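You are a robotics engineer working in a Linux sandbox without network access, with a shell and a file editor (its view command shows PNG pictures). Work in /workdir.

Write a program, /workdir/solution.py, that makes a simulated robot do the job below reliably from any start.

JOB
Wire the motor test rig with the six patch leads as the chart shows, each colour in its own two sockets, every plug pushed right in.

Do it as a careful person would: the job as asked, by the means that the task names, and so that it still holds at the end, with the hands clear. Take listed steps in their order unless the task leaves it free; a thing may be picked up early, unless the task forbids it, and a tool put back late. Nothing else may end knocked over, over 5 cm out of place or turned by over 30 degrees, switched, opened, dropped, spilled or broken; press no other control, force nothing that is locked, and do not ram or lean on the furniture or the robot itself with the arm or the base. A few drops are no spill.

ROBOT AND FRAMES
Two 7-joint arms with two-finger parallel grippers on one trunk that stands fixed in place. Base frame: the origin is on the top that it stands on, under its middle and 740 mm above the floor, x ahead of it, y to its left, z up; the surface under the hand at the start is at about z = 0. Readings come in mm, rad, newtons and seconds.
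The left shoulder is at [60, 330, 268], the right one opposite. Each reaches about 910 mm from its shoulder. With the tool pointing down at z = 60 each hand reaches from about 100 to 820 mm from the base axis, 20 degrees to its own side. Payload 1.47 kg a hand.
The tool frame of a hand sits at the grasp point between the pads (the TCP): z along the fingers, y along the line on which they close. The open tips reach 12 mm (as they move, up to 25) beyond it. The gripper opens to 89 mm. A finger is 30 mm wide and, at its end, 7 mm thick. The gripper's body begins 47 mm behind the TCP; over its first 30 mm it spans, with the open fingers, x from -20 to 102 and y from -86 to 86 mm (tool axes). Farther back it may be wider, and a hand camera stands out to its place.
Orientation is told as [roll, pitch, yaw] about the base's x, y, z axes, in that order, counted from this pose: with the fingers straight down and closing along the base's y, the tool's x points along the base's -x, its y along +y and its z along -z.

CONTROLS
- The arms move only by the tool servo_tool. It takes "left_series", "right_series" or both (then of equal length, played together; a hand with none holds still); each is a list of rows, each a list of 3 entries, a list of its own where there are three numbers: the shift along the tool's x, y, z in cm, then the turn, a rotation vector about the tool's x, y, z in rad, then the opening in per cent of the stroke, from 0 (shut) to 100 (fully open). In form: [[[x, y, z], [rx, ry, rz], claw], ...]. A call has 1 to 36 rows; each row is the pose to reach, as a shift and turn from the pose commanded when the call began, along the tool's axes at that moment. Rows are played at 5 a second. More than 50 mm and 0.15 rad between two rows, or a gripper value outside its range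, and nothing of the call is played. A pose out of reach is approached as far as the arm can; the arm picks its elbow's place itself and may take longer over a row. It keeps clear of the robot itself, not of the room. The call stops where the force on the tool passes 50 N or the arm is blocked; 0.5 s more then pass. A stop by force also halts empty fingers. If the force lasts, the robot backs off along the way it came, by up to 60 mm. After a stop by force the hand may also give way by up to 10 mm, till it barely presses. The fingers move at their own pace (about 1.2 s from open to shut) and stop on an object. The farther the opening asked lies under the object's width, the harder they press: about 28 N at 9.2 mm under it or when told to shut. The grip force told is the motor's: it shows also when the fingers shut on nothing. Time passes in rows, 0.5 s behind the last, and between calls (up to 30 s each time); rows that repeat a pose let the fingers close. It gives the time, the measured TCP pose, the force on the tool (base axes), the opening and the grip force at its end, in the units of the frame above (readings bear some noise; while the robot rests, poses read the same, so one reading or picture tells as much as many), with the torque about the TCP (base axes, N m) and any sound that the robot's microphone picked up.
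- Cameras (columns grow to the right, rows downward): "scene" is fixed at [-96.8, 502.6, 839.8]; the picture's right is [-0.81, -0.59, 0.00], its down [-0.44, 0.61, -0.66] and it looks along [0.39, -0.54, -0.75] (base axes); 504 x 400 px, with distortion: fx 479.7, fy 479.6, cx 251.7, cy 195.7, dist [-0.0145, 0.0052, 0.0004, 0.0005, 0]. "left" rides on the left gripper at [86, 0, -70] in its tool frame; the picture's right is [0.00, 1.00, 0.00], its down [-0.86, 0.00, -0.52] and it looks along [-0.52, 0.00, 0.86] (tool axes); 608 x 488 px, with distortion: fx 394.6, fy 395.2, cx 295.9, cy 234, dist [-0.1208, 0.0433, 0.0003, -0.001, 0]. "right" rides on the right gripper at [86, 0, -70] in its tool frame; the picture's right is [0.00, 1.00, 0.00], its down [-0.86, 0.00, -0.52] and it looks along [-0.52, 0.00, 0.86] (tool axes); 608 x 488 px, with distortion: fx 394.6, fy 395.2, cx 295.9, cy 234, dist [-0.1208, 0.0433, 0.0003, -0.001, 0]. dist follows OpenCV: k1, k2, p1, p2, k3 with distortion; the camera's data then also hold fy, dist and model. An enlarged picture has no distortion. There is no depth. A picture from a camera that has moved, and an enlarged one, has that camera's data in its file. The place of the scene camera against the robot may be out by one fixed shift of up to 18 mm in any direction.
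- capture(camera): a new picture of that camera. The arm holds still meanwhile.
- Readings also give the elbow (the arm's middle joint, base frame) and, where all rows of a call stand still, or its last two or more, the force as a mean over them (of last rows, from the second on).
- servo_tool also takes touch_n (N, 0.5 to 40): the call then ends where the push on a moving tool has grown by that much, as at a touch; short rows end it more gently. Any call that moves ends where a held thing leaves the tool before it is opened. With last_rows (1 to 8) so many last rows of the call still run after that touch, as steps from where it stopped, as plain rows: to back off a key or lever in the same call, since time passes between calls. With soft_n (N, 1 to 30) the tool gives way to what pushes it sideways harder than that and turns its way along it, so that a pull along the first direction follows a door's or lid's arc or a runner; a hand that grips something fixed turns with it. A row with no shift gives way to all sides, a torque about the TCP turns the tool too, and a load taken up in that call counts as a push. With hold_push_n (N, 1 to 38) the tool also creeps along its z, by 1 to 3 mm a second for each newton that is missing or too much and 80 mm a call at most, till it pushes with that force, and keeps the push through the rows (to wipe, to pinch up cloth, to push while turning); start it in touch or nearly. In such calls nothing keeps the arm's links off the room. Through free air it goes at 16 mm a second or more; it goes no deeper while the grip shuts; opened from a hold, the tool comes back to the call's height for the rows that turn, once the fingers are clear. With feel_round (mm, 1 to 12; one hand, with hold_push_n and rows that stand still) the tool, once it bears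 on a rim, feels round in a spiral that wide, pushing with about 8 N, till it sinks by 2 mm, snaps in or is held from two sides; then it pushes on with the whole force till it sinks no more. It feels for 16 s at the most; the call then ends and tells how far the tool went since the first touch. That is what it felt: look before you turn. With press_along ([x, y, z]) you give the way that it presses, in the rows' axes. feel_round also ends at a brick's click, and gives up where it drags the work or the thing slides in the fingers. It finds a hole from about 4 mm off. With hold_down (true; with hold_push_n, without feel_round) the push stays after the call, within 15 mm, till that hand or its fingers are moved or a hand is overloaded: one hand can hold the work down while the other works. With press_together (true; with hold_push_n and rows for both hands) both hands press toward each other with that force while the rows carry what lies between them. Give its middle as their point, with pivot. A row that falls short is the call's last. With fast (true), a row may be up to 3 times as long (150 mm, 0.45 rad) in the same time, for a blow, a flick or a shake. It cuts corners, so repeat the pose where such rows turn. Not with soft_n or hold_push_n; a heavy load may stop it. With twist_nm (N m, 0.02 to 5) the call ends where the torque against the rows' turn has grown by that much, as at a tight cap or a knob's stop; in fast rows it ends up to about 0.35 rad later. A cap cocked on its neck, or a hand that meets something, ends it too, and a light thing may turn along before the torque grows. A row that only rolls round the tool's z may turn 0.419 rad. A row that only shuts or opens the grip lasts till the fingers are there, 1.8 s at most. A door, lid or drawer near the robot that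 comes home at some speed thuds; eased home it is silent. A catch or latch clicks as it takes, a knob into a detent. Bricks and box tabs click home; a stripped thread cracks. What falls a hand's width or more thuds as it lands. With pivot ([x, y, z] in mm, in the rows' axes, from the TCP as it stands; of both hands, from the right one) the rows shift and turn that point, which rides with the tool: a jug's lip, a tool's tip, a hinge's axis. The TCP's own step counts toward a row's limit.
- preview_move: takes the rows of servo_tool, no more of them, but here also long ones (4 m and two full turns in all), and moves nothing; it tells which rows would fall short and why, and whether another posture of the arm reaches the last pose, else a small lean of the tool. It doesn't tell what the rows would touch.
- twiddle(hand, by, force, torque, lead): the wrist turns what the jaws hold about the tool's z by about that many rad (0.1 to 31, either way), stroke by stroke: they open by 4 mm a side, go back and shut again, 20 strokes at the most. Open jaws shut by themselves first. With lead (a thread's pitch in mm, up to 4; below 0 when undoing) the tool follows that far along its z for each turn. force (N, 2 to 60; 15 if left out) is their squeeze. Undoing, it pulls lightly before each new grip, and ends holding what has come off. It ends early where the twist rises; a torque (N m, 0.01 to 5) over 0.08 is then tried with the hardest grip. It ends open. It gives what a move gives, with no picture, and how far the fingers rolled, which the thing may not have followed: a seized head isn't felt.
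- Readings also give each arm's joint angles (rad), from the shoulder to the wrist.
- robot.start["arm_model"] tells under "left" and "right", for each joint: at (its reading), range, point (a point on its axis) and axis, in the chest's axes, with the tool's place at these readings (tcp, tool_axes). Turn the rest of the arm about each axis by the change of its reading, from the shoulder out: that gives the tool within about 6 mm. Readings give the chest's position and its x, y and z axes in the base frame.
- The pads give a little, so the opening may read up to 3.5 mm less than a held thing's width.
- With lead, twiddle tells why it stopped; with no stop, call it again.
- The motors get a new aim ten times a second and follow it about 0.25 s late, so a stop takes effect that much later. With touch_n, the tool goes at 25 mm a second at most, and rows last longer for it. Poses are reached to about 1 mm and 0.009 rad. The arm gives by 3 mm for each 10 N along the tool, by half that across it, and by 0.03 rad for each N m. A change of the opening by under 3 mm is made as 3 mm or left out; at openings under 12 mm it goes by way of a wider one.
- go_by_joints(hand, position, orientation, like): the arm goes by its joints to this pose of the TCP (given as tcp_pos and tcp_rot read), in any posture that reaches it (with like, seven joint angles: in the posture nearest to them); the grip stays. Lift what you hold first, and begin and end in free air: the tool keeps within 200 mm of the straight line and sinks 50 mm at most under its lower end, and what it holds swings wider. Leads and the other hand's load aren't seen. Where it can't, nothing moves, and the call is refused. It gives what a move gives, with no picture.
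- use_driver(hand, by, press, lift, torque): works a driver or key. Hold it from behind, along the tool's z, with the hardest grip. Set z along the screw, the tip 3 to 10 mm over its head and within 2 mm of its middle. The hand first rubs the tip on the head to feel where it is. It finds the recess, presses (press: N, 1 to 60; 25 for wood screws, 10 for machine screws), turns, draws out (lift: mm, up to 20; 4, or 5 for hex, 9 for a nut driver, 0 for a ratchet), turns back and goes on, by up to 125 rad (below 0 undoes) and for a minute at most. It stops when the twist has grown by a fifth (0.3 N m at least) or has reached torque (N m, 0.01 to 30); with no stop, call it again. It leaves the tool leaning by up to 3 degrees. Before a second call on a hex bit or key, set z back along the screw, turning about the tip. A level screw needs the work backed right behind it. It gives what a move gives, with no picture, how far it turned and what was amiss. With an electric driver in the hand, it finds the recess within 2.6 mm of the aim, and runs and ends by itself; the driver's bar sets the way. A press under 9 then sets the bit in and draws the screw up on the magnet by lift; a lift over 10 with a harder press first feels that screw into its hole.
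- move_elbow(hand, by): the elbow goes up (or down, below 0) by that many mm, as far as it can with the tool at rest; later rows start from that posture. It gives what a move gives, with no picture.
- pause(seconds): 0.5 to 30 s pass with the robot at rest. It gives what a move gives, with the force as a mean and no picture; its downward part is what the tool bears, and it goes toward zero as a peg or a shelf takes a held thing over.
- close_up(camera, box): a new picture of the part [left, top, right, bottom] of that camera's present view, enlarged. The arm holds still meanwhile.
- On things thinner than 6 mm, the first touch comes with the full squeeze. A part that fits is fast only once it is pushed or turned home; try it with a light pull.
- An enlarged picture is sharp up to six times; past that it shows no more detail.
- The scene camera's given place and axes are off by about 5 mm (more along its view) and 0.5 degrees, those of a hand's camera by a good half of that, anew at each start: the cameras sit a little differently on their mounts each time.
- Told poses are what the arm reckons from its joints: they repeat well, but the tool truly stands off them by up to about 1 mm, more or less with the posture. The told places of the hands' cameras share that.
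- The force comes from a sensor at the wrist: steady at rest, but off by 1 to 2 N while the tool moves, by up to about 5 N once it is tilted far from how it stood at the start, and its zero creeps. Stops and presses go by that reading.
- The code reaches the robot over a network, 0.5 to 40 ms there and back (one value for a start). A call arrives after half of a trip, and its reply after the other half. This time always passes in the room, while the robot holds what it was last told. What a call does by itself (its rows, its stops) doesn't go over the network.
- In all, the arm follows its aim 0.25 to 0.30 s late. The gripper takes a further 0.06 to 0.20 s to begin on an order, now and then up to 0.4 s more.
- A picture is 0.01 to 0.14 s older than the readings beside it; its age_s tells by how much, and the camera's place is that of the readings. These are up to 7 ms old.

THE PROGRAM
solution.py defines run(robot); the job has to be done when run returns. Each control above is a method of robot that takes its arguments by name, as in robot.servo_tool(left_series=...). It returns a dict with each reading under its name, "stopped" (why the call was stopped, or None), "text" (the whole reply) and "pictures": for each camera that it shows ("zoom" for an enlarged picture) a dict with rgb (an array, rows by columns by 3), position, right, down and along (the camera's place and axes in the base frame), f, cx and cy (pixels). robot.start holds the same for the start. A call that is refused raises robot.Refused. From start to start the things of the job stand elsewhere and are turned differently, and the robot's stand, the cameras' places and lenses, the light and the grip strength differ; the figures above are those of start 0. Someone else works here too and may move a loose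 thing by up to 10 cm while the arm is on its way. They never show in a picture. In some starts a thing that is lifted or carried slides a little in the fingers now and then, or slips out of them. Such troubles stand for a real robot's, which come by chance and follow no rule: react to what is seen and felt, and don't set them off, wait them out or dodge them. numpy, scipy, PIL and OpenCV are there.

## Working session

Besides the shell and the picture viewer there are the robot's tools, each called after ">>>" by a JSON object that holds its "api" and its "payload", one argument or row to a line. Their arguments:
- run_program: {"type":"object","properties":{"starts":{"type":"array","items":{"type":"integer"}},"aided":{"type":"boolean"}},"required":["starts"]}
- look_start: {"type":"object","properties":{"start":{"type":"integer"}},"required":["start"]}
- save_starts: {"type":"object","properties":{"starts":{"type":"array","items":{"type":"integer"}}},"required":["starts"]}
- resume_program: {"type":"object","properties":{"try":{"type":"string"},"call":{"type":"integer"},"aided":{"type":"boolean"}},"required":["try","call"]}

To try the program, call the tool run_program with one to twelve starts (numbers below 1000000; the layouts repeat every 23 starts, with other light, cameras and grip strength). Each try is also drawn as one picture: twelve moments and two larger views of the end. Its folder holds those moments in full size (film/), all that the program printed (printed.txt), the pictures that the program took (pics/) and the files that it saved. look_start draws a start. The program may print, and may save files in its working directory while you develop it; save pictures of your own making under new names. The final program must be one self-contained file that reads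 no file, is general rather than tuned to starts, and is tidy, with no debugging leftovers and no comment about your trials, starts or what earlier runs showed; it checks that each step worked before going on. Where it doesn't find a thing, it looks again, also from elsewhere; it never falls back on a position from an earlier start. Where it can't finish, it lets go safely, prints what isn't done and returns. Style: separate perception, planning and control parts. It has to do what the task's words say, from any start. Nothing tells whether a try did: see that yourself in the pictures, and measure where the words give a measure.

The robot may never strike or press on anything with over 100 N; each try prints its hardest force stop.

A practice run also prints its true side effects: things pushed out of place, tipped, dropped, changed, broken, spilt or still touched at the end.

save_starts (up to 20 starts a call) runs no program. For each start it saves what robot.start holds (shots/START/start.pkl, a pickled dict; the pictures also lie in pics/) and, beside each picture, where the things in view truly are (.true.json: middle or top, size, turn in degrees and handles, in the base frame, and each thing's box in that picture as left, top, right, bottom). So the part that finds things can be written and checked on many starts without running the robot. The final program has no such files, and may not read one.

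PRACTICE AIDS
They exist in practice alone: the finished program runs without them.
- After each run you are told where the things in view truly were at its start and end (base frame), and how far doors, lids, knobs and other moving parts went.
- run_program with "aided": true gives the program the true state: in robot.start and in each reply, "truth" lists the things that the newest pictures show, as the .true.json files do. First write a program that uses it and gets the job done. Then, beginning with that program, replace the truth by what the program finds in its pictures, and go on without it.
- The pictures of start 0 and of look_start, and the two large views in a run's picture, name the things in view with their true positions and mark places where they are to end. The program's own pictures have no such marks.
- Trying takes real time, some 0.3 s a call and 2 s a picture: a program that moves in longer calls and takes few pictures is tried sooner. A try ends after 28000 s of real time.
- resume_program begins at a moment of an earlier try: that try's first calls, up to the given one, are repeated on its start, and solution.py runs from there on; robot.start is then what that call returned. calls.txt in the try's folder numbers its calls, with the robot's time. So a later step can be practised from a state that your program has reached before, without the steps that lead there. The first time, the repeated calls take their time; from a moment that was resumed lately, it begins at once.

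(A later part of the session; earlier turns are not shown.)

```bash
cd /workdir; cat src/n_handwork.py
```

```text
# ======================================================================
# Control: taking, setting in and pressing home
# ======================================================================

SEATED_TOP = BODY_FOOT - BODY_TOP
PLUG_WIDTHS, CABLE_WIDTHS = (10.0, 13.6), (0.9, 7.5)
HOME_SLACK, NO_PLUG = 0.8, -2.5  # how far above a seated top the pressing fingers may stop
MOST_MISSES = 3
STEEPEST_PITCH = np.radians(63.0)
LODGING_FORCES = (7.0, 9.0, 11.0, 12.0, 12.0)  # enough for the pin's spring to catch, so that the cable can't lift it out
PRESS_FORCES = (7.0, 12.0, 16.0, 19.0, 21.0, 23.0, 25.0, 27.0, 29.0, 30.0, 30.0, 30.0)


class Hold:
    """What a hand has of a lead, in the tool's axes: the point held, about where the cable falls from, and the plug;
    and about how far below that the other plug hangs."""

    def __init__(self, point, anchor, widths, plug=None, hang=HANG):
        self.point, self.anchor, self.widths, self.plug, self.hang = point, anchor, widths, plug, hang
        self.misses = self.looks = 0

    @classmethod
    def of_plug(cls, plug):
        return cls(plug.origin, plug.boot_end + 15 * plug.boot, PLUG_WIDTHS, plug)


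class Handwork:
    def __init__(self, cell):
        self.cell, self.arms = cell, cell.arms
        self.holds = {}

    def place(self, hand):
        """Where the point is that a hand holds."""
        return carried(self.arms.poses[hand], self.holds[hand].point[None])[0]

    def slipped(self):
        """The hands that have lost what they held."""
        return [hand for hand, hold in self.holds.items() if self.arms.openings[hand] < hold.widths[0]]

    def mind_lead(self, top, radius):
        """Keeps the other arm clear of a lead that hangs from a point."""
        self.cell.room.lead = (top, top - (HANG + 15) * UP, radius)

    def lower(self, hand, goal, touch, step=1.5):
        """Goes slowly toward a pose until it is there or touches; returns how far above it the hand stopped."""
        self.arms.move(hand, goal, step, touch_n=touch)
        return self.arms.poses[hand][2] - goal[2]

    def come_to_entry(self, carry, opening):
        if not self.cell.go(carry.hand, carry.entry):
            raise Setback(f"the {carry.hand} arm has no way to the plug")
        if abs(self.arms.claws[carry.hand] * STROKE / 100 - opening) > 0.5:
            self.arms.set_opening(carry.hand, opening)

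    def come_above(self, carry, opening, height):
        if other_hand(carry.hand) not in self.holds:
            self.cell.park(other_hand(carry.hand))
        self.come_to_entry(carry, opening)
        self.arms.reach_through(carry.hand, [raised(carry.route[0], height)], 20.0)

    def drift(self, hand, colour, plug):
        """Looks from above the grasp whether the plug is still there, and returns how far off it seems."""
        if not in_picture(self.arms.poses[hand][None], plug.middle[None]).all():
            return np.zeros(3)
        view = self.arms.enlarged(hand, plug.middle, 30.0)
        fitter = PlugFitter([view], [lead_maps(view, view.px_per_mm(plug.middle))[1][colour]], plug.middle)
        seen = fitter.refine(plug.origin, plug.frame, near_pose(plug, 1.5, 0.01))
        debug("drift", seen.middle - plug.middle, plug=seen, views=[view], rig=self.cell.rig)
        if fitter.colour_share(seen.origin[None], seen.frame[None])[0] < 0.3:
            raise Setback(f"the {colour} plug is no longer where it was")
        return (seen.middle - plug.middle) * (seen.score > 0.5)

    def shut(self, hand, hold):
        """Shuts the fingers, and checks that what they hold is of the right width."""
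        self.arms.set_opening(hand, 0.0)
        debug("shut", self.arms.openings[hand])
        if not hold.widths[0] < self.arms.openings[hand] < hold.widths[1]:
            raise Setback(f"the fingers shut to {self.arms.openings[hand]:.1f} mm")
        self.holds[hand] = hold

    def take(self, hand, pose, hold):
        allowed = 4.0 if hold.plug else 6.0
        if self.lower(hand, raised(pose, 5.0), 8.0, 5.0) > 3 or self.lower(hand, raised(pose, -0.6), 3.5, 1.0) > allowed:
            raise Setback(f"something stops the fingers {self.arms.poses[hand][2] - pose[2]:.0f} mm too high")
        self.shut(hand, hold)

    def catch(self, catch, colour):
        """Takes a plug that hangs in the air, after a closer look on the way in."""
        hand, grasp, views = catch.hand, catch.route[0], []
        plug = catch.held.carried_to(grasp)
        self.come_to_entry(catch, AIR_OPENING)
        try:
            for distance in (ENTRY_RISE, 50.0):
                self.arms.reach_through(hand, [drawn_back(grasp, distance)], 20.0)
                views.append(self.arms.enlarged(hand, plug.middle, 40.0))
            fitter = PlugFitter(views, [lead_maps(view, view.px_per_mm(plug.middle))[1][colour] for view in views], plug.middle)
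            origins = plug.origin + grid(*[np.arange(-8, 9, 2)] * 2) @ views[-1].axes[:, :2].T
            seen = fitter.best_of(origins, np.tile(plug.frame, (len(origins), 1, 1)), 1.5, 3, near_pose(plug, 2.0, 0.04))
            debug("nearer", (seen.middle - plug.middle) @ frames_of(grasp), round(np.degrees(np.linalg.norm(turn_between(plug.frame, seen.frame)))), plug=seen, views=views, rig=self.cell.rig)
            if seen.score < 0.35:
                raise Setback(f"the {colour} plug doesn't hang where it should")
            spin = seen.frame @ plug.frame.T
            grasp = moved_poses(grasp, spin, seen.origin - spin @ plug.origin)
            self.arms.reach_through(hand, [drawn_back(grasp, 40.0), grasp, grasp], 10.0)
            self.shut(hand, Hold.of_plug(seen.seen_from(self.arms.poses[hand])))
        except Setback:
            self.arms.set_opening(hand, AIR_OPENING)
            self.arms.move(hand, drawn_back(grasp, ENTRY_RISE), 20.0)
            raise

    def carry(self, ways):
        """Takes one hand or both through some poses, as long as they keep hold."""
        for first in range(0, max(map(len, ways.values())), 7):
            for hand, poses in ways.items():
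                if not arm_can_follow(cleared_for(self.cell.room, hand), hand, poses[first:first + 7], -15.0):
                    raise Setback(f"the {hand} arm has no room to go on")
            self.arms.reach_together({hand: poses[first:first + 7] for hand, poses in ways.items()}, 25.0)
            if self.slipped():
                raise Setback("the lead slipped out of the fingers")

    def let_go(self, hand):
        """Drops one end of a lead that the other hand holds too, and draws back."""
        del self.holds[hand]
        self.arms.set_opening(hand, 50.0)
        self.arms.wait(1.0)
        self.arms.move(hand, drawn_back(self.arms.poses[hand], 70.0), 20.0)

    def inspect(self, hand, colour):
        """How the plug now sits in the fingers: the other hand looks from the side."""
        cell, other, held = self.cell, other_hand(hand), self.holds[hand].plug
        cost, showing = plan_showing(cell.room, hand, self.arms.poses[hand], held) or (np.inf, None)
        if cost > 10.0:
            debug("inspect none", cost)
            return held
        self.carry({hand: showing[None]})
        pose = self.arms.poses[hand]
        cell.go_to_best(other, *side_look_choices(cell.room, other, held, pose))
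        view = self.arms.enlarged(other, held.carried_to(pose).origin + 6 * held.carried_to(pose).pin, 36.0)
        cell.park(other)
        seen = HeldPlugFitter(view, colour, pose).fit(held)
        debug("inspect", round(cost, 1), (seen.tip - held.tip) @ np.c_[np.cross([0, 1, 0], held.pin), held.pin], plug=seen.carried_to(pose), views=[view], rig=self.cell.rig, dump=(colour, held, pose, seen))
        return seen if seen.score > 0.35 else held

    def set_in(self, hand, held, socket, yaw):
        """Lowers the pin into the socket as far as it goes easily and the fingers allow, and lets go."""
        angles = upright_angles(held.pin, yaw)
        if angles[1] > STEEPEST_PITCH + 0.2:
            self.holds[hand].misses += MOST_MISSES
            raise Setback("the plug has turned too far in the fingers")
        angles[1] = min(angles[1], STEEPEST_PITCH)
        mouth = pose_with(held.tip, socket, angles)
        goal = raised(mouth, -min(14.5, carried(mouth, HAND_POINTS)[:, 2].min() - PANEL_Z - 0.3))

        def depth():
            return mouth[2] - self.arms.poses[hand][2]

        self.arms.reach_through(hand, [raised(mouth, 12.0), raised(mouth, 3.0)])
        unloaded = self.arms.forces[hand]
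        self.lower(hand, goal, 6.0)
        debug("depth", round(depth(), 1), "of", round(mouth[2] - goal[2], 1))
        if depth() < 4.0:
            self.arms.follow(hand, [self.arms.poses[hand]] * 3, hold_push_n=10.0, feel_round=4.0,
                             press_along=(-UP @ frames_of(mouth)).tolist())
            debug("feel", round(depth(), 1), (self.arms.poses[hand] - mouth)[:2], self.arms.forces[hand] - unloaded)
        self.bear_down(hand, (5.0, 7.0, 8.0, 8.0), unloaded, mouth[2] - 7.0)
        if depth() > 6.0:
            self.bear_down(hand, LODGING_FORCES, unloaded, goal[2] + 0.7)
        self.ease_off(hand, unloaded)
        debug("stood", round(depth(), 1))
        if depth() < 6.0 or self.arms.openings[hand] < PLUG_WIDTHS[0]:
            self.holds[hand].misses += 1
            self.arms.move(hand, raised(mouth, 28.0), 10.0)
            raise Setback("the pin didn't go into the socket")
        del self.holds[hand]
        self.arms.set_opening(hand, OPENING + 2)
        self.lift_off(hand, (10.0, 35.0, ENTRY_RISE))

    def lift_off(self, hand, heights):
        """Raises an empty hand; it need not keep exactly to its way."""
        with contextlib.suppress(Setback):
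            self.arms.reach_through(hand, [raised(self.arms.poses[hand], height) for height in heights])

    def bear_down(self, hand, forces, unloaded, floor):
        """Pushes down with each force in turn until the hand is below a height, and returns the height reached."""
        for force in forces:
            if self.arms.poses[hand][2] <= floor or self.arms.push(hand, force, unloaded)["stopped"]:
                break
        return self.arms.poses[hand][2]

    def ease_off(self, hand, unloaded):
        for _ in range(4):
            if np.linalg.norm(self.arms.forces[hand] - unloaded) > 2.5:
                self.arms.push(hand, 0.0, unloaded)

    def press(self, touch):
        """Pushes on the top of the plug in a socket with the shut fingers, and returns how far it then stands proud."""
        hand, top = touch.hand, touch.route[0]
        self.come_above(touch, 0.0, 17.0)
        unloaded = self.arms.forces[hand]
        self.lower(hand, raised(top, -4.0), 4.0)
        proud = self.bear_down(hand, PRESS_FORCES, unloaded, top[2] + HOME_SLACK) - top[2]
        self.ease_off(hand, unloaded)
        if proud < HOME_SLACK:
            proud = self.bear_down(hand, (10.0, 16.0), unloaded, top[2] + NO_PLUG) - top[2]
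            self.ease_off(hand, unloaded)
        debug("press", round(proud, 1))
        self.lift_off(hand, (15.0, ENTRY_RISE))
        return proud

    def withdraw(self, hand):
        """Sets down whatever the hand holds, and lifts it clear with the fingers wide enough to keep hold of nothing."""
        def height():
            return self.cell.room.furniture_distance(carried(self.arms.poses[hand], HAND_POINTS)).min()

        self.holds.pop(hand, None)
        if self.arms.claws[hand] == 0 and self.arms.openings[hand] > 1.0:
            self.arms.move(hand, raised(self.arms.poses[hand], -max(height() - 8, 0)), 5.0, touch_n=5.0)
        if height() < ENTRY_RISE - 20:
            self.arms.set_opening(hand, OPENING + 2)
            tips = carried(self.arms.poses[hand], HAND_POINTS[HAND_POINTS[:, 2] > 15])
            above = raised(self.arms.poses[hand], max((self.cell.rig.height(tips, 25.0) + 3 - tips[:, 2]).max(), 3))
            self.arms.move(hand, above, 10.0)
            self.arms.set_opening(hand, 44.0)
            self.arms.move(hand, raised(above, ENTRY_RISE - height()), 20.0)
        self.arms.set_opening(hand, OPENING)
```

```bash
cd /workdir; cat src/a_head.py src/k_control.py src/l_cell.py
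```

```text
import contextlib
import copy
import functools
import itertools

import cv2
import numpy as np
from scipy import ndimage
from scipy.optimize import least_squares, minimize
from scipy.spatial import cKDTree
from scipy.spatial.transform import Rotation

# ======================================================================
# Geometry helpers
# ======================================================================

HANDS = ("left", "right")
UP = np.array([0.0, 0.0, 1.0])
TOOL_DOWN = np.diag([-1.0, 1.0, -1.0])


def other_hand(hand):
    return HANDS[hand == "left"]


def unit(v):
    v = np.asarray(v, float)
    return v / (np.linalg.norm(v, axis=-1, keepdims=True) + 1e-12)


def turn(rotvec):
    return Rotation.from_rotvec(np.reshape(rotvec, (-1, 3))).as_matrix().reshape(np.shape(rotvec) + (3,))


def turn_between(a, b):
    """Rotation vector, in the axes of frame a, that takes frame a to frame b."""
    return Rotation.from_matrix(a.swapaxes(-1, -2) @ b).as_rotvec()


def frames_of(poses):
    """Tool frames of poses; a pose is x, y, z, roll, pitch, yaw."""
    angles = np.asarray(poses, float)[..., 3:]
    return Rotation.from_euler("xyz", angles.reshape(-1, 3)).as_matrix().reshape(angles.shape + (3,)) @ TOOL_DOWN


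def pose_of(position, frame):
    angles = Rotation.from_matrix((frame @ TOOL_DOWN).reshape(-1, 3, 3)).as_euler("xyz")
    return np.concatenate([position, angles.reshape(np.shape(position))], -1)


def lean_and_twist(poses):
    """How the tool is turned from upright: by a twist about the vertical, and then by a lean, a rotation vector."""
    frames = frames_of(poses)
    leans = unit(np.cross(-UP, frames[..., 2])) * np.arccos(np.clip(-frames[..., 2, 2:], -1, 1))
    return leans, heading((turn(-leans) @ frames @ TOOL_DOWN)[..., 0])


def carried(poses, points):
    """Where points that are given in the tool's axes are at each pose."""
    return np.asarray(points, float) @ frames_of(poses).swapaxes(-1, -2) + np.asarray(poses)[..., None, :3]


def motion(before, after):
    """The turn and the shift that take what rides with the tool from one pose to another."""
    spin = frames_of(after) @ frames_of(before).T
    return spin, after[:3] - spin @ before[:3]


def moved_poses(poses, spin, shift):
    return pose_of(poses[..., :3] @ spin.T + shift, spin @ frames_of(poses))


def pose_with(point, place, angles):
    """The pose of these angles that brings a point of the tool to a place."""
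    place, angles = np.broadcast_arrays(np.asarray(place, float), np.asarray(angles, float))
    return np.concatenate([place - frames_of(np.concatenate([place, angles], -1)) @ point, angles], -1)


def shifted(pose, shift):
    return pose + np.concatenate([shift, np.zeros_like(shift)], -1)


def raised(pose, height):
    return shifted(pose, np.asarray(height, float)[..., None] * UP)


def drawn_back(pose, distance):
    return shifted(pose, -np.asarray(distance, float)[..., None] * frames_of(pose)[..., 2])


def straight_route(start, goal, step, least=1):
    """At least so many evenly spaced poses after `start` up to `goal`, along a straight line and the shortest turn."""
    frame = frames_of(start)
    shift, spin = goal[:3] - start[:3], turn_between(frame, frames_of(goal))
    count = int(np.ceil(max(np.linalg.norm(shift) / step, np.linalg.norm(spin) / 0.12, least)))
    shares = np.arange(1, count + 1)[:, None] / count
    return pose_of(start[:3] + shares * shift, frame @ turn(shares * spin))


def heading(v):
    return np.arctan2(v[..., 1], v[..., 0])


def level(angle):
    return np.stack([np.cos(angle), np.sin(angle), 0.0 * angle], -1)


def wrap(angle):
    return (angle + np.pi) % (2 * np.pi) - np.pi


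def lifted(xy, z):
    xy = np.asarray(xy, float)[..., :2]
    return np.concatenate([xy, np.broadcast_to(np.asarray(z, float)[..., None], xy.shape[:-1] + (1,))], -1)


def grid(*ticks):
    """All combinations of the ticks, one to a row."""
    return np.stack(np.meshgrid(*ticks, indexing="ij"), -1).reshape(-1, len(ticks)).astype(float)


def sample(image, uv):
    """Bilinear values of an image at pixel places of any shape."""
    flat = np.asarray(uv, np.float32).reshape(-1, 2)
    width = 1024
    padded = np.zeros((-(-len(flat) // width) * width, 2), np.float32)
    padded[:len(flat)] = flat
    out = cv2.remap(image, padded.reshape(-1, width, 2), None, cv2.INTER_LINEAR, borderMode=cv2.BORDER_REPLICATE)
    return out.reshape((-1,) + image.shape[2:])[:len(flat)].reshape(np.shape(uv)[:-1] + image.shape[2:])


def corner_distance(a, b, c):
    """Signed distance from a solid, given the signed distances from three of its faces."""
    outside = np.sqrt(np.maximum(a, 0) ** 2 + np.maximum(b, 0) ** 2 + np.maximum(c, 0) ** 2)
    return outside + np.minimum(np.maximum(np.maximum(a, b), c), 0)


# ======================================================================
# Control: the robot's tools, with the latest readings
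# ======================================================================

STROKE = 89.0
YIELDING = np.array([0.4, 0.4, 0.36])  # mm for each newton


class Setback(Exception):
    """A step didn't work; the job decides what to try next."""


class Arms:
    def __init__(self, robot):
        self.robot = robot
        self.kinematics = {hand: Kinematics(robot.start, hand) for hand in HANDS}
        self.calibrations = {hand: Calibration(self.kinematics[hand]) for hand in HANDS}
        self.told_poses, self.poses, self.joints, self.openings, self.forces = {}, {}, {}, {}, {}
        self._read(robot.start)
        self.claws = {hand: float(np.clip(100 * self.openings[hand] / STROKE, 0, 100)) for hand in HANDS}

    def _read(self, reply):
        self.swaying = False
        for hand in HANDS:
            if hand + "_tcp_pos" in reply:
                self.told_poses[hand] = np.r_[reply[hand + "_tcp_pos"], reply[hand + "_tcp_rot"]]
                self.joints[hand] = np.array(reply[hand + "_joint angles"], float)
                self.poses[hand] = self.calibrations[hand].pose(self.told_poses[hand], self.joints[hand])
                self.openings[hand] = reply[hand + "_opening"]
                self.forces[hand] = np.array(reply[hand + "_ft_force"], float)
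        return reply

    def play(self, routes, **options):
        """Plays equally long routes of closely spaced poses, one for each hand that moves; returns the last reply."""
        for first in range(0, max(map(len, routes.values())), 22):
            series = {}
            for hand, route in routes.items():
                now, part = self.poses[hand], np.asarray(route[first:first + 22])
                frame = frames_of(now)
                shifts, turns = (part[:, :3] - now[:3]) @ frame / 10, turn_between(frame, frames_of(part))
                series[hand + "_series"] = [[shift.tolist(), spin.tolist(), self.claws[hand]] for shift, spin in zip(shifts, turns)]
            try:
                reply = self._read(self.robot.servo_tool(**series, **options))
            except self.robot.Refused as refusal:
                raise Setback(f"a move was refused: {refusal}") from refusal
            if reply["stopped"]:
                break
        return reply

    def follow(self, hand, route, opening=None, **options):
        if opening is not None:
            self.claws[hand] = float(np.clip(100 * opening / STROKE, 0, 100))
        return self.play({hand: route}, **options)

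    def move(self, hand, goal, step=35.0, **options):
        """A straight move, in rows of `step` mm at most."""
        return self.follow(hand, straight_route(self.poses[hand], goal, step), **options)

    def reach_together(self, ways, step=30.0):
        """Takes one hand or both through free air by way of some poses, and checks that they got there."""
        routes = {hand: [self.poses[hand]] for hand in ways}
        for goals in zip(*ways.values()):
            count = max(len(straight_route(route[-1], goal, step)) for route, goal in zip(routes.values(), goals))
            for route, goal in zip(routes.values(), goals):
                route += list(straight_route(route[-1], goal, step, count))
        reply = self.play({hand: route[1:] for hand, route in routes.items()})
        for hand, route in routes.items():
            miss = np.linalg.norm(self.poses[hand][:3] - route[-1][:3])
            slant = np.linalg.norm(turn_between(frames_of(self.poses[hand]), frames_of(route[-1])))
            if miss > 4.0 or slant > 0.05:
                raise Setback(f"the {hand} hand fell {miss:.0f} mm and {slant:.2f} rad short: {reply['stopped']}")

    def reach_through(self, hand, poses, step=30.0):
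        self.reach_together({hand: poses}, step)

    def wait(self, seconds):
        self._read(self.robot.pause(seconds=seconds))

    def push(self, hand, force, unloaded):
        """One step toward a straight downward push. The hand gives way to side loads, which would wedge a pin."""
        excess = self.forces[hand] - unloaded - force * UP
        return self.follow(hand, [shifted(self.poses[hand], np.clip(YIELDING * excess, -3.5, [3.5, 3.5, 10.0]))])

    def set_opening(self, hand, opening):
        return self.follow(hand, [self.poses[hand]], opening)

    def swing(self, hand, joints):
        """A straight move of the joints; a long or refused one is cut short. Returns its aim, or None."""
        start = self.joints[hand]
        longest = min(1.0, 1.7 / (np.abs(joints - start).max() + 1e-9))
        for share in (longest, longest / 2, longest / 4):
            aim = start + share * (joints - start)
            tcp, tool, _, _ = self.kinematics[hand].forward(aim[None])
            pose = pose_of(tcp[0], tool[0])
            try:
                reply = self._read(self.robot.go_by_joints(hand=hand, position=pose[:3].tolist(),
                                                           orientation=pose[3:].tolist(), like=aim.tolist()))
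            except self.robot.Refused:
                continue
            self.swaying = True
            if reply["stopped"]:
                raise Setback(f"the {hand} arm was stopped: {reply['stopped']}")
            return aim
        return None

    def picture(self, camera, box=None):
        if self.swaying:
            self.wait(0.5)
        if box is None:
            return self.robot.capture(camera=camera)["pictures"][camera]
        return self.robot.close_up(camera=camera, box=[int(round(edge)) for edge in box])["pictures"]["zoom"]

    def view(self, hand):
        return self.calibrations[hand].view(self.picture(hand), self.joints[hand])

    def camera(self, hand):
        """The hand's camera as it stands now, without a new picture."""
        pose = self.told_poses[hand]
        right, down, along = (frames_of(pose) @ CAMERA_AXES).T
        place = dict(position=carried(pose, CAMERA_PLACE[None])[0], right=right, down=down, along=along)
        return self.calibrations[hand].view({**self.robot.start["pictures"][hand], **place}, self.joints[hand])

    def enlarged(self, hand, points, border):
        """An enlarged view of the points, with a border in mm round them."""
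        points, camera = np.atleast_2d(points), self.camera(hand)
        uv = camera.project(points)
        pad = border * camera.px_per_mm(points.mean(0))
        low, high = uv.min(0) - pad, uv.max(0) + pad
        half = np.clip(((high - low) / camera.size).max(), 1 / 6, 1.0) * camera.size / 2
        centre = np.clip((low + high) / 2, half, camera.size - half)
        return self.calibrations[hand].view(self.picture(hand, np.r_[centre - half, centre + half]), self.joints[hand])


# ======================================================================
# Control: getting about the workstation and looking at things
# ======================================================================

class Cell:
    """The two arms in their room."""

    def __init__(self, arms):
        self.arms = arms
        self.rng = np.random.default_rng(0)
        self.parked = set()
        rig, lead = locate_rig([View(picture) for picture in arms.robot.start["pictures"].values()])
        if lead < 1.2:
            rig, lead = locate_rig([View(arms.picture(camera)) for camera in ("scene",) + HANDS])
        if lead < 1.1:
            raise Setback("the rig is not to be seen")
        self.room = Room(rig, arms.kinematics, arms.joints)

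    @property
    def rig(self):
        return self.room.rig

    def go(self, hand, goal):
        """Brings an arm through free air to a posture, or to one near it of the same pose. Tells whether it could."""
        path = []
        for _ in range(8):
            if np.abs(self.arms.joints[hand] - goal).max() < 0.01:
                return True
            path = path or free_path(self.room, hand, goal, self.rng)
            self.parked.discard(hand)
            aim = self.arms.swing(hand, path[0]) if path else None
            if aim is None:
                break
            off = np.abs(self.arms.joints[hand] - aim).max()
            if np.allclose(aim, goal):
                if off < 0.3:
                    return True
                break
            path = [] if off > 0.06 else path[int(np.allclose(aim, path[0])):]
        self.room.refused[hand] = self.room.refused[hand][-5:] + [goal]
        return False

    def go_to_best(self, hand, joints, costs):
        for k in np.argsort(costs)[:4]:
            if np.isfinite(costs[k]) and self.go(hand, joints[k]):
                return
        raise Setback(f"the {hand} arm has no way to get there")

    def park(self, hand):
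        if hand not in self.parked:
            self.go_to_best(hand, *parking_choices(self.room, hand))
            self.parked.add(hand)

    def park_both(self):
        for hand in HANDS * 2:
            with contextlib.suppress(Setback):
                self.park(hand)

    def room_for(self, hand):
        return self.room if other_hand(hand) in self.parked else cleared_for(self.room, hand)

    def hands_for(self, point):
        """Both hands, the handier for a place first."""
        return sorted(HANDS, key=lambda hand: np.linalg.norm((point - self.arms.kinematics[hand].shoulder)[:2])
                      + 150 * (hand in self.parked))

    def aim_camera(self, points, distance, **wishes):
        """Brings the camera of either hand to look at some points, and returns that hand."""
        choices = []
        for hand in self.hands_for(np.atleast_2d(points).mean(0)):
            joints, costs = look_choices(self.room_for(hand), hand, points, distance, **wishes)
            choices.append((costs.min(initial=np.inf) + 2.0 * len(choices), hand, joints, costs))
            if choices[0][0] < 5.0:
                break
        for _, hand, joints, costs in sorted(choices, key=lambda choice: choice[0]):
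            try:
                self.park(other_hand(hand))
                self.go_to_best(hand, joints, costs)
                return hand
            except Setback:
                continue
        raise Setback("neither camera can be brought there")

    def sight_sockets_from_round_about(self, hand):
        """Looks at the sockets in widely different postures: (hand, joints, picture, sightings) for each look."""
        self.park(other_hand(hand))
        sockets = self.rig.to_base(SOCKET_POINTS)
        sockets = sockets[np.argsort(np.abs(sockets[:, 1] - self.arms.kinematics[hand].shoulder[1]))]
        groups, looks = (sockets[:6], sockets[3:9], sockets[6:]), []
        for number in range(15):
            toward = unit(0.45 * level(2.4 * number) - UP)
            joints, costs = look_choices(self.room, hand, groups[number % 3], 260.0, toward)
            for _, earlier, _, _ in looks:
                costs += 5.0 * np.exp(-((joints - earlier) ** 2).sum(1) / 3.0)
            if len(looks) == 7 or costs.min(initial=np.inf) > 9.0:
                continue
            try:
                self.go_to_best(hand, joints, costs)
            except Setback:
                continue
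            picture = self.arms.picture(hand)
            seen = sight_sockets(View(picture), self.rig)
            if len(seen) >= 5:
                looks.append((hand, self.arms.joints[hand], picture, seen))
        if len(looks) < 3:
            raise Setback(f"the {hand} camera doesn't find the sockets")
        return looks

    def calibrate(self):
        """Measures the rig's place and what the arms and their cameras are off by."""
        looks = [look for hand in HANDS for look in self.sight_sockets_from_round_about(hand)]
        rig, self.arms.calibrations, misfit = calibrate(looks, self.rig, self.arms.kinematics)
        debug("calib", rig.place, round(misfit, 2), [len(s[3]) for s in looks])
        if misfit > 2.0:
            raise Setback("the sockets seen don't fit the rig")
        self.room = Room(rig, self.arms.kinematics, self.arms.joints)

    def read_wiring(self):
        """Finds the chart, and reads from it the two sockets of each colour."""
        guess, views = Chart(self.rig.to_base([180.0, 0.0, 0.0]), self.rig.place[2]), []
        points = guess.drawn(grid([-150, 0, 140], [-230, 0, 230]))
        for _ in range(4):
            views.append(self.arms.view(self.aim_camera(points, 480.0, toward=-guess.facing, unlike=views)))
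            chart, share = locate_chart(views[-1], self.rig)
            wiring = read_chart(views[-1], chart) if share > 0.8 else None
            if wiring:
                self.room.chart = chart
                return wiring
        raise Setback("the chart can't be read")
```

```bash
cd /workdir; cat src/j_carry.py src/j_pair.py
```

```text
# ======================================================================
# Planning: the way of one hand with what it holds
# ======================================================================

CABLE_LENGTH = 176.0
LEAD_LENGTH = CABLE_LENGTH + 2 * BOOT_END
CARRY_Z, ENTRY_RISE = 300.0, 130.0
SHOULDER_X, SHOULDER_Y, ELBOW_ROOM = 60.0, 330.0, 255.0
YAWS = np.arange(24) * np.pi / 12
UPRIGHT = np.c_[np.zeros((len(YAWS), 5)), YAWS]


def upright_angles(pin, yaws):
    """Roll, pitch and yaw of the tool that point a pin, given in the tool's axes, straight down."""
    x, y, z = TOOL_DOWN @ pin
    return np.stack(np.broadcast_arrays(np.arctan(y / z), np.arctan2(x, np.hypot(y, z)), yaws), -1)


class Line:
    """A way for the thing held. A corner is a place, the share of the hand's twist that is done by then, and the
    shares that the hand has there of its first and of its last lean."""

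    def __init__(self, corners, spacing=45.0):
        corners = np.array([np.r_[corner] for corner in corners], float)
        steps, self.corners = [corners[0]], [0]
        for a, b in itertools.pairwise(corners):
            count = int(np.ceil(max(np.linalg.norm((b - a)[:3]) / spacing, *np.abs(b - a)[3:] * [14, 4, 4], 1)))
            steps += list(np.linspace(a, b, count + 1)[1:])
            self.corners.append(len(steps) - 1)
        self.points, self.twisted, self.first, self.last = np.split(np.array(steps), [3, 4, 5], 1)

    def routes(self, starts, last_leans, spins):
        """The tool's poses along the line, from each pose at which it has hold of the line's first point."""
        held = in_tool(starts, self.points[:1])[:, 0]
        leans, twists = lean_and_twist(starts)
        frames = (turn(self.first * leans[:, None] + self.last * last_leans[:, None])
                  @ turn((twists[:, None, None] + self.twisted * spins[:, None, None]) * UP) @ TOOL_DOWN)
        return pose_of(self.points - np.einsum("nkij,nj->nki", frames, held), frames)


def cramp(point):
    """How much farther ahead a point would have to be for an upright hand to have room there, clear of the shoulders."""
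    return max(SHOULDER_X + np.sqrt(max(ELBOW_ROOM ** 2 - (abs(point[1]) - SHOULDER_Y) ** 2, 0)) - point[0], 0.0)


def aloft(point):
    """A place high above a point, but not too close to the robot."""
    return np.array([max(point[0] + cramp(point), 260.0), point[1], max(point[2], CARRY_Z)])


def peel_corners(place, far_end):
    """Corners that lift a lead off its ground by one place without dragging it; `far_end` is its other plug.

    A plug that stands in a hole of the rack is drawn out slantwise, in line with its boot and pin, lest it wedge."""
    def corner(point, twist, lean):
        point = point + [min(cramp(point), 0.5 * max(point[2] - 60, 0)), 0, 0]
        return point, twist, np.clip(cramp(point) / 70, lean, 1), 0

    if far_end is None:
        return [(place, 0, 1, 0), (place + 28 * UP, 0, 1, 0), corner((place + aloft(place)) / 2, 0, 0.7),
                (aloft(place), 0.2, 0, 0)]
    span, standing = np.linalg.norm(place - far_end.origin), far_end.tilt < 0.3
    outward = unit(place - far_end.origin)
    pull = unit(unit(lifted(far_end.boot if standing else outward, 0)) + (1.55 if standing else 4.0) * UP)
    corners = [(place, 0, 1, 0), (place + 28 * UP - outward * np.clip(span - 195, 0, 8), 0, 1, 0)]
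    if span > 120:
        corners.append(corner(far_end.origin + unit(outward + pull) * min(span, 185), 0, 0.5))
    return corners + [corner(far_end.origin + 175 * pull, 0.05, 0), corner(far_end.origin + 245 * pull, 0.15, 0),
                      (aloft(far_end.origin + 245 * pull), 0.3, 0, 0)]


def socket_corners(socket):
    """Corners that bring a plug from above a socket into it, and take the hand away again."""
    return [(socket + height * UP, 1, 0, 1) for height in (PIN_TIP + 28, BODY_FOOT, BODY_FOOT + ENTRY_RISE)]


def lay_corners(place, landing, goal):
    """Corners that set the hanging end of a lead down on `landing`, and the end that is held on `goal`."""
    return [(place, 0, 1, 0), (aloft(place), 0.3, 0, 0), (lifted(landing, CARRY_Z), 1, 0, 0), (landing + 205 * UP, 1, 0, 0),
            (lifted(landing + 0.4 * (goal - landing), landing[2] + 130), 1, 0, 0), (goal + 45 * UP, 1, 0, 0)]


def socket_ends(room, held, socket, boot_costs, others):
    """For each of YAWS: the tool's pose with the held plug in the socket, and its cost."""
    ends = pose_with(held.origin, socket + (BODY_FOOT + 1.0) * UP, upright_angles(held.pin, YAWS))
    ends = raised(ends, np.maximum(PANEL_Z - carried(ends, HAND_POINTS)[..., 2].min(1), 0) + 0.1)
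    boots = np.interp(heading(frames_of(ends) @ held.boot), YAWS, boot_costs, period=2 * np.pi)
    return ends, boots + furniture_costs(room, ends) + plug_costs(ends, others)


def socket_reach(room, hand, socket):
    """For each of SLANTS and YAWS: the cost of the arm's reaching a socket with the tool turned so."""
    poses = pose_with(FINGER_END * UP, socket + 12 * UP, grid([0], SLANTS, YAWS))
    joints, numbers = room.kinematics[hand].postures(poses, room.joints[hand])
    costs = np.full(len(poses), np.inf)
    if len(joints):
        np.minimum.at(costs, numbers, 0.25 * tightness(room.arm_margin(hand, joints) - 5))
    return costs.reshape(len(SLANTS), -1)


class Carry:
    """A planned way of a hand along a line: the tool's poses, the arm's postures, and which start and end it has."""

    def __init__(self, hand, cost, line, route, postures, start, end):
        self.hand, self.cost, self.line, self.route, self.postures = hand, cost, line, route, postures
        self.start, self.end = start, end
        self.entry = None  # the posture from which the hand comes in to take hold

    def part(self, first, last):
        """The poses from one corner of the line to another."""
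        return self.route[self.line.corners[first] + 1:self.line.corners[last] + 1]


def cheapest(carries):
    return min(filter(None, carries), key=lambda carry: carry.cost, default=None)


def track(room, hand, joints, routes, least=0.0, lag=0.01):
    """Follows routes from postures as the servo would, while the clearance is above `least`: the postures, and the
    least clearance on the way."""
    postures, margins = np.repeat(joints[:, None], routes.shape[1], 1), np.full(len(joints), np.inf)
    for step in range(routes.shape[1]):
        alive = margins > least
        if not alive.any():
            break
        reached, error = room.kinematics[hand].approach(postures[alive, max(step - 1, 0)], routes[alive, step], 3)
        postures[alive, step] = reached
        margins[alive] = np.minimum(margins[alive], np.where(error < lag, room.arm_margin(hand, reached), -np.inf))
    return postures, margins


def best_carries(room, hand, line, joints, starts, costs, ends, end_costs, count=1):
    """The cheapest few ways along a line. There are, for each start, a posture, a pose, a cost and a choice of ends."""
    start, end, way = grid(range(len(joints)), range(end_costs.shape[1]), (0, 1)).astype(int).T
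    leans, twists = lean_and_twist(ends)
    spins = wrap(twists[start, end] - lean_and_twist(starts)[1][start])
    spins -= way * 2 * np.pi * np.where(spins < 0, -1, 1)
    totals = costs[start] + end_costs[start, end] + 0.06 * spins ** 2
    overturn = np.maximum(np.abs(joints[start, 6] - room.kinematics[hand].sense * spins) - 2.5, 0)
    ranks = (totals + overturn).reshape(len(joints), -1)
    ranks = (ranks + 0.1 * ranks.argsort(1).argsort(1)).ravel()
    order = np.argsort(ranks)[:min(np.isfinite(ranks).sum(), 2400)]
    found = []
    for batch in np.array_split(order, np.arange(300, len(order), 300)):
        if len(batch) == 0 or (len(found) == count and found[-1].cost < totals[batch].min() + 0.3):
            break
        routes = line.routes(starts[start[batch]], leans[start[batch], end[batch]], spins[batch])
        postures, margins = track(room, hand, joints[start[batch]], routes)
        trial = totals[batch] + 0.5 * tightness(margins - 5)
        for k in np.argsort(trial)[:count + 20]:
            if trial[k] < (found[-1].cost if len(found) == count else np.inf) and hand_is_clear(room, routes[k, 1:]):
                found.append(Carry(hand, trial[k], line, routes[k], postures[k], start[batch[k]], end[batch[k]]))
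                found = sorted(found, key=lambda carry: carry.cost)[:count]
    return found


def carries_on(room, hand, pose, line, ends=UPRIGHT, end_costs=np.zeros(len(YAWS)), count=1):
    """The cheapest few ways along a line for a hand that has hold already, at its present pose."""
    return best_carries(room, hand, line, room.joints[hand][None], pose[None], np.zeros(1), ends[None], end_costs[None], count)


def takings(room, hand, poses, costs, line, ends, end_costs, back=raised, count=1):
    """The cheapest few ways to come in to one of the poses, take hold there and follow a line."""
    joints, numbers = room.kinematics[hand].postures(poses, room.joints[hand])
    if len(joints) == 0:
        return []
    ways_in = back(poses[numbers, None], np.linspace(0, ENTRY_RISE, 4) * np.ones((len(joints), 1)))
    entries, margins = track(room, hand, joints, ways_in)
    costs = (costs[numbers] + 0.1 * travel_cost(room.joints[hand], entries[:, -1]) + 0.25 * tightness(margins)
             + room.refusal_costs(hand, entries[:, -1]))
    found = best_carries(room, hand, line, joints, poses[numbers], costs, ends[numbers], end_costs[numbers], count)
    for carry in found:
        carry.entry, carry.start = entries[carry.start, -1], numbers[carry.start]
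    return found


def plan_touch(room, hand, place, others):
    """The best way for a hand to come straight down on a place with the end of its shut fingers, or else
    slanting, with their lower edge; None if there is none."""
    best, present = None, pose_of(*(part[0] for part in room.kinematics[hand].forward(room.joints[hand][None])[:2]))
    for pitch in (0.0, 0.35, 0.7, -0.35):
        if best is None or best.cost > 2.0:
            angles = grid([0.0], [pitch], YAWS[::2])
            poses = pose_with(np.array([-np.sign(pitch) * FINGER_HALF_WIDTH, 0, finger_reach(0)]), place, angles)
            costs = (furniture_costs(room, poses) + plug_costs(poses, others) + 1.5 * abs(pitch)
                     + 0.15 * np.abs(wrap(poses[:, 5] - present[5])))
            line = Line([(place + height * UP, 0, 1, 0) for height in (0, 15, 30)])
            best = cheapest([best, *takings(room, hand, poses, costs, line, poses[:, None], np.zeros((len(poses), 1)))])
    return best


def plan_showing(room, hand, pose, held):
    """A pose near the present one in which to show a held plug to the other hand's camera: (cost, pose), or None."""
    best = None
    for spin in (0.0, 0.5, -0.5, 1.0, -1.0, 1.5, -1.5):
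        showing = pose_with(held.tip, held.carried_to(pose).tip + 12 * UP, pose[3:] + spin * UP)
        route = straight_route(pose, showing, 30.0)
        postures, margins = track(room, hand, room.joints[hand][None], route[None])
        if (best is None or best[0] > 4.5) and margins[0] > 3 and hand_is_clear(room, route):
            costs = side_look_choices(room.with_posture(hand, postures[0, -1]), other_hand(hand), held, showing)[1]
            option = (costs.min(initial=np.inf) + abs(spin), showing)
            best = option if best is None or option[0] < best[0] else best
    return best


def hand_is_clear(room, route):
    """Whether the hand keeps off the furniture; what it does with its fingertips right over a socket isn't judged."""
    points = carried(route, HAND_POINTS)
    sockets = cKDTree(room.rig.to_base(SOCKET_POINTS)[:, :2]).query(points[..., :2])[0]
    judged = (HAND_POINTS[:, 2] < 0) | (sockets > 40)
    return min(room.furniture_distance(points[judged]).min(), room.stand_distance(points).min() - 8) > 3.5


def arm_can_follow(room, hand, poses, least):
    """Whether an arm keeps a clearance above `least` on its way from where it is through some poses."""
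    route = np.vstack([poses[:1]] + [straight_route(a, b, 45.0) for a, b in itertools.pairwise(poses)])
    return track(room, hand, room.joints[hand][None], np.repeat(route, 2, 0)[None], least, 0.05)[1][0] > least

# ======================================================================
# Planning: two hands on one lead
# ======================================================================
# One hand lifts a lead by one end, the other takes the plug that then hangs below, and together they bring both
# plugs to their sockets. So no plug ever has to be picked up from among the modules.

GOOD_COST = 5.0
CATCH_Z, HOVER_Z = 275.0, PANEL_Z + PIN_TIP + 45
STEPS = np.arange(31)
ASIDE, SUNK, TURNED = (np.interp(STEPS, span, [0, 1]) for span in ([0, 15], [10, 30], [13, 28]))


def side_of(hand):
    return 1.0 if hand == "left" else -1.0


def top_place(hand):
    """Where a hand holds a lead up."""
    return np.array([350.0, 20.0 * side_of(hand), CATCH_Z + HANG])


def cable_course(a, b):
    """About where the cable lies between two seated plugs."""
    t = np.linspace(0, 1, 30)[:, None]
    reaches = np.arange(10, 200, 5.0)[:, None, None]
    curves = ((1 - t) ** 3 * a.boot_end + 3 * (1 - t) ** 2 * t * (a.boot_end + reaches * a.boot)
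              + 3 * (1 - t) * t ** 2 * (b.boot_end + reaches * b.boot) + t ** 3 * b.boot_end)
    lengths = np.linalg.norm(np.diff(curves, axis=1), axis=-1).sum(1)
    return curves[np.abs(lengths - CABLE_LENGTH).argmin()]


class Errand:
    """A lead's two sockets, by the hand that serves each, and how well its cable would lie for any two boot headings."""

    def __init__(self, rig, colour, names, seated, faults):
        self.colour, self.others = colour, [plug for name, plug in seated.items() if name not in names]
        self.names = dict(zip(HANDS, sorted(names, key=lambda name: -rig.sockets[name][1])))
        self.sockets = {hand: rig.sockets[name] for hand, name in self.names.items()}
        self.reaches = {}
        left, right = self.sockets.values()
        empty = np.array([rig.sockets[name][:2] for name in SOCKETS if name not in seated and name not in names]).reshape(-1, 2)
        natural = np.interp(np.linalg.norm(right - left), [105, 160], np.radians([75, 50]))
        offs = wrap(YAWS - heading(right - left)), wrap(YAWS - heading(left - right))
        bends = [0.6 * (np.abs(off) - natural) ** 2 + 5.0 * np.maximum(np.abs(off) - 1.75, 0) for off in offs]
        for bend, name in zip(bends, self.names.values()):
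            bend += sum(3.0 * np.exp(-(wrap(YAWS - failed) / 0.8) ** 2) for failed in faults[name])
        self.table = bends[0][:, None] + bends[1] + 0.8 * np.maximum(np.outer(*np.sin(offs)), 0)
        for i, j in np.ndindex(self.table.shape):
            course = cable_course(seated_plug(left, YAWS[i]), seated_plug(right, YAWS[j]))
            gaps = np.linalg.norm(course[:, None, :2] - empty, axis=-1).min(0)
            self.table[i, j] += 5.0 * np.exp(-(gaps / 27) ** 2).sum()
        self.table -= self.table.min()

    def serve_both(self, name):
        """Lets either hand serve one of the sockets."""
        if self.names["left"] != name:
            self.table = self.table.T
        socket = next(self.sockets[hand] for hand in HANDS if self.names[hand] == name)
        self.names, self.sockets = dict.fromkeys(HANDS, name), dict.fromkeys(HANDS, socket)
        self.table = np.add.outer(*[self.table.min(1)] * 2)

    def ends(self, room, hand, held, partner=None):
        """For each of YAWS: the pose of a hand with its plug in its socket, and the cost. That goes by the partner
        plug, or as if the other hand did its best."""
        table = self.table if hand == "left" else self.table.T
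        boots = table.min(1) if partner is None else table[:, int(round(heading(partner.boot) / YAWS[1])) % len(YAWS)]
        ends, costs = socket_ends(room, held, self.sockets[hand], boots - boots.min(), self.others)
        if hand not in self.reaches:
            self.reaches[hand] = socket_reach(cleared_for(room, hand), hand, self.sockets[hand])
        return ends, costs + self.reaches[hand][np.abs(SLANTS - ends[0, 4]).argmin()]


def plan_lift(room, hand, errand, plug, poses, costs, far_end):
    """The best way for a hand to take a plug at one of the poses and hold the lead up, such that it can go on to its socket."""
    ends, end_costs = map(np.array, zip(*(errand.ends(room, hand, plug.seen_from(pose)) for pose in poses)))
    line = Line(peel_corners(plug.origin, far_end) + [(top_place(hand), 0.6, 0, 0)] + socket_corners(errand.sockets[hand]))
    return cheapest(takings(room, hand, poses, costs, line, ends, end_costs))


def plan_pinch(room, hand, place, poses, costs, far_end):
    """The best way for a hand to take a cable at one of the poses and hold the lead up."""
    line = Line(peel_corners(place, far_end) + [(top_place(hand), 1, 0, 0)])
    ends = np.tile(UPRIGHT[::2], (len(poses), 1, 1))
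    return cheapest(takings(room, hand, poses, costs, line, ends, np.zeros(ends.shape[:2])))


def plan_turns(room, hand, pose, anchor):
    """Four poses, from the present one on, in which a hand shows a hanging lead from different sides; or None."""
    lean = lean_and_twist(pose)[0]
    line = Line([(anchor + 25 * (k % 2) * UP, k / 3, 1, 0) for k in range(4)])
    spins = np.array([2.6, -2.6, 1.8, -1.8])
    routes = line.routes(np.tile(pose, (4, 1)), np.tile(lean, (4, 1)), spins)
    postures, margins = track(room, hand, np.tile(room.joints[hand], (4, 1)), routes)
    costs = tightness(margins) + 0.1 * postures[:, -1, 6] ** 2 - np.abs(spins)
    return routes[costs.argmin(), line.corners] if np.isfinite(costs.min()) else None


def descent_line(place, socket):
    """From the air to a place over a socket, in steps that both hands take together; and on into the socket."""
    places = place + SUNK[:, None] * (lifted(socket, HOVER_Z) - place)
    return Line(list(zip(places, TURNED, 1 - TURNED, TURNED)) + socket_corners(socket), 70.0)


def waiting_line(descent, place, goal):
    """The way of the other hand meanwhile: round the first plug to one side of it, and down along with it."""
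    places = descent.points[:len(ASIDE)]
    before, after, share = place - places[0], goal - places[-1], ASIDE[:, None]
    offsets = (unit((1 - share) * unit(before) + share * unit(after) + share * (1 - share) * UP)
               * ((1 - share) * np.linalg.norm(before) + share * np.linalg.norm(after)))
    return Line(list(zip(places + offsets, ASIDE, 1 - ASIDE, ASIDE)), np.inf)


def waiting_place(socket, bearing):
    return socket + 105 * level(bearing) + 82 * UP


def winding(routes, held, far_ends):
    """How much cable it takes, at each step of some routes, to get round the held plug toward the far end."""
    axis = unit(held.pin + UP)
    side = unit(np.cross(axis, held.boot))
    ways = unit(np.einsum("...j,...jk->...k", far_ends - routes[..., :3], frames_of(routes)) - held.boot_end)
    angles, slips_off = np.arctan2(ways @ side, ways @ np.cross(side, axis)), ways @ axis > 0.45
    for step in range(1, angles.shape[-1]):
        wound = angles[..., step - 1] + wrap(angles[..., step] - angles[..., step - 1])
        angles[..., step] = np.where(slips_off[..., step], angles[..., step], wound)
    bends = np.where(np.abs(angles) > np.pi, np.abs(angles), np.arccos(np.clip(ways @ held.boot, -1, 1)))
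    return 13.0 * np.maximum(bends - 0.7, 0)


def strain_costs(routes, held, far_routes, far_held):
    """The cost of stretching the cable between two plugs that ride on two tools."""
    ends, far_ends = carried(routes, held.boot_end[None])[..., 0, :], carried(far_routes, far_held.boot_end[None])[..., 0, :]
    needed = np.linalg.norm(ends - far_ends, axis=-1) + winding(routes, held, far_ends) + winding(far_routes, far_held, ends)
    taut = CABLE_LENGTH - 10
    allowed = taut + np.maximum(needed[..., :1] + 5 - taut, 0) * np.clip(1.5 - np.arange(needed.shape[-1]) / 10, 0, 1)
    return (np.maximum(needed - allowed, 0).max(-1) / 9) ** 2


def catch_strain(catch, socket, root, side):
    """About the least cost of strain on the cable as a hand takes the plug that it has caught to its socket."""
    route = catch.route[:len(STEPS)]
    far_ends = np.array([waiting_line(catch.line, root, waiting_place(socket, side * np.pi / 2 + turned)).points
                         for turned in (-0.6, 0.0, 0.6)])
    return (np.maximum(winding(route, catch.held, far_ends)[:, 10:].max(1).min() - 25, 0) / 9) ** 2


def plan_catch(room, holder, pose, errand, plug, cable):
    """How the hand that holds a lead at a pose is to offer the hanging plug, and how the other is to take it.

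    Returns both carries, or None."""
    hand, arm = other_hand(holder), room.kinematics[other_hand(holder)]
    grasps, costs = hanging_grasps(plug, cable)
    helds = [plug.seen_from(grasp) for grasp in grasps]
    ends, end_costs = map(np.array, zip(*(errand.ends(room, hand, held) for held in helds)))
    best = None
    for x, y, z in ((370, 70, 0), (430, 40, 0), (310, 110, 0), (380, 110, -50), (400, 110, 30)):
        if best and best[1].cost < GOOD_COST - 1.5:
            break
        place = np.array([x, y * side_of(holder), CATCH_Z + z])
        offers = carries_on(room, holder, pose, Line([(plug.origin, 0, 1, 0), (place, 1, 1, 0)]), count=2 * len(YAWS))
        if not offers:
            continue
        poses = np.vstack([moved_poses(grasps, *motion(pose, offer.route[-1])) for offer in offers])
        offer, grasp = grid(range(len(offers)), range(len(grasps))).astype(int).T
        totals = costs[grasp] + np.array([0.5 * o.cost + 0.05 * o.postures[-1, 6] ** 2 for o in offers])[offer]
        wrists = drawn_back(poses, 250.0)[:, :3]
        stretch = np.linalg.norm(wrists - arm.shoulder, axis=1)
        awkward = (np.maximum(np.abs(stretch - 470) - 150, 0) / 40 + np.maximum(70 - room.furniture_distance(wrists), 0) / 10
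                   + np.maximum((wrists - place)[:, 1] * side_of(holder) + 60, 0) / 40)
        holding = room.kinematics[holder].spheres(np.array([o.postures[-1] for o in offers]))[offer]
        apart = np.min([arm.apart(carried(drawn_back(poses, back), arm.TOOL_SPHERES), arm.TOOL, holding, arm.WHOLE)
                        for back in np.linspace(0, ENTRY_RISE, 3)], 0)
        totals += 0.3 * tightness(apart - 25)
        kept = np.argsort(totals + awkward + end_costs[grasp].min(1))[:160]
        offer, grasp = offer[kept], grasp[kept]
        line = descent_line(place, errand.sockets[hand])
        for catch in takings(cleared_for(room, hand), hand, poses[kept], totals[kept], line, ends[grasp], end_costs[grasp],
                             drawn_back, 30):
            offered = offers[offer[catch.start]]
            postures = {holder: offered.postures[[-1, -1]], hand: np.array([catch.entry, catch.postures[0]])}
            catch.held = helds[grasp[catch.start]]
            catch.cost += (0.3 * tightness(room.arms_apart(postures).min() - 25)
                           + catch_strain(catch, errand.sockets[hand], place + HANG * UP, side_of(holder)))
            if catch.cost < (best[1].cost if best else np.inf):
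                best = offered, catch
    return best


def cable_root(plug):
    """About the last point of the cable that keeps to the boot's way."""
    return plug.boot_end + 10 * plug.boot


def plan_finish(room, hand, pose, held, errand, partner):
    """The way of the second plug from where it has waited: over its partner, to a place for a look, into its socket."""
    socket, place = errand.sockets[hand], held.carried_to(pose).origin
    showing = lifted(partner.origin + 95 * unit(socket - partner.origin), HOVER_Z - 10)
    over = partner.origin + 105 * unit(unit(place - partner.origin) + unit(showing - partner.origin) + 0.5 * UP)
    line = Line([(place, 0, 1, 0), (over, 0.5, 0.5, 0.5), (showing, 1, 0, 1)] + socket_corners(socket))
    carries = carries_on(cleared_for(room, hand), hand, pose, line, *errand.ends(room, hand, held, partner), 4)
    for carry in carries:
        carry.cost += (np.maximum(winding(carry.route[:line.corners[-2]], held, partner.boot_end).max() - 30, 0) / 9) ** 2
    return cheapest(carries)


def plan_descent(room, poses, helds, errand, first):
    """The cost and a carry for each hand, or None: the `first` goes from the air to its socket, the other to where it
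    waits meanwhile, with room for the first to press its plug home."""
    second, socket = other_hand(first), errand.sockets[first]
    line = descent_line(helds[first].carried_to(poses[first]).origin, socket)
    ins = carries_on(cleared_for(room, first), first, poses[first], line, *errand.ends(room, first, helds[first]), 16)
    if not ins:
        return None
    waiting, onward = np.minimum(np.arange(len(line.points)), STEPS[-1]), heading(errand.sockets[second] - socket)
    routes, home = np.array([carry.route for carry in ins]), line.corners[-2]
    spheres = [room.kinematics[first].spheres(carry.postures) for carry in ins]
    pressing = socket + (50 + np.array([[0.0], [ENTRY_RISE]]) - Kinematics.TOOL_SPHERES[:4, 2])[..., None] * UP
    root = cable_root(helds[second].carried_to(poses[second]))
    pairs = []
    for bearing in side_of(second) * np.pi / 2 + np.radians([0, 35, -35, 70, -70, 105, -105]):
        way = level(bearing)
        leans, yaws = grid([0.0, 0.45, 0.9], YAWS[::2]).T
        frames = turn(leans[:, None] * np.cross(UP, way)) @ turn(yaws[:, None] * UP) @ TOOL_DOWN
        costs = (0.8 * (leans == 0) + 0.7 * (1 + frames @ helds[second].boot @ unit(way + 0.5 * UP))
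                 - 0.3 * np.cos(bearing - onward))
        aside, ends = waiting_line(line, root, waiting_place(socket, bearing)), pose_of(0 * frames[:, 0], frames)
        for wait in carries_on(cleared_for(room, second), second, poses[second], aside, ends, costs, 24):
            beside = room.kinematics[second].spheres(wait.postures)[waiting]
            strains = strain_costs(routes[:, :home], helds[first], wait.route[waiting[:home]], helds[second])
            above = np.linalg.norm(pressing[:, :, None] - beside[-1], axis=-1) - Kinematics.LINK_RADII - 58
            cramped = min(0.4 * tightness(above.min() - 15), 2.5)
            for carry, centres, strain in zip(ins, spheres, strains):
                gap = Kinematics.apart(centres, Kinematics.WHOLE, beside, Kinematics.WHOLE).min()
                pairs.append((carry.cost + wait.cost + 0.5 * tightness(gap - 15) + strain + cramped, carry, wait))
    best, least, tried = None, 30.0, []
    for cost, carry, wait in sorted(pairs, key=lambda pair: pair[0]):
        if cost < least - 1.0 and len(tried) < 24 and tried.count(wait) < 2:
            tried.append(wait)
            finish = plan_finish(room.with_posture(second, wait.postures[-1]), second, wait.route[-1], helds[second],
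                                 errand, helds[first].carried_to(carry.route[home]))
            if finish and cost + finish.cost < least:
                best, least = {first: carry, second: wait}, cost + finish.cost
    debug("descent", round(least, 1), len(ins), len(tried))
    return best and (least, best)


def plan_release(room, hand, pose, place, plug):
    """How a hand that holds a lead at `place` is to bring that end down beside the other hand, which holds `plug`."""
    away = heading(plug.origin - room.kinematics[other_hand(hand)].forward(room.joints[other_hand(hand)][None])[2][0, 4])
    options = []
    for bearing, rise in itertools.product((away, side_of(hand) * np.pi / 2, away + 0.6, away - 0.6), (0.0, 70.0, 110.0)):
        goal = plug.origin + np.sqrt(145 ** 2 - rise ** 2) * level(bearing) + rise * UP
        for carry in carries_on(room, hand, pose, Line([(place, 0, 1, 0), (goal, 1, 0, 0)])):
            carry.cost += rise / 60
            options.append(carry)
    return cheapest(options)
```

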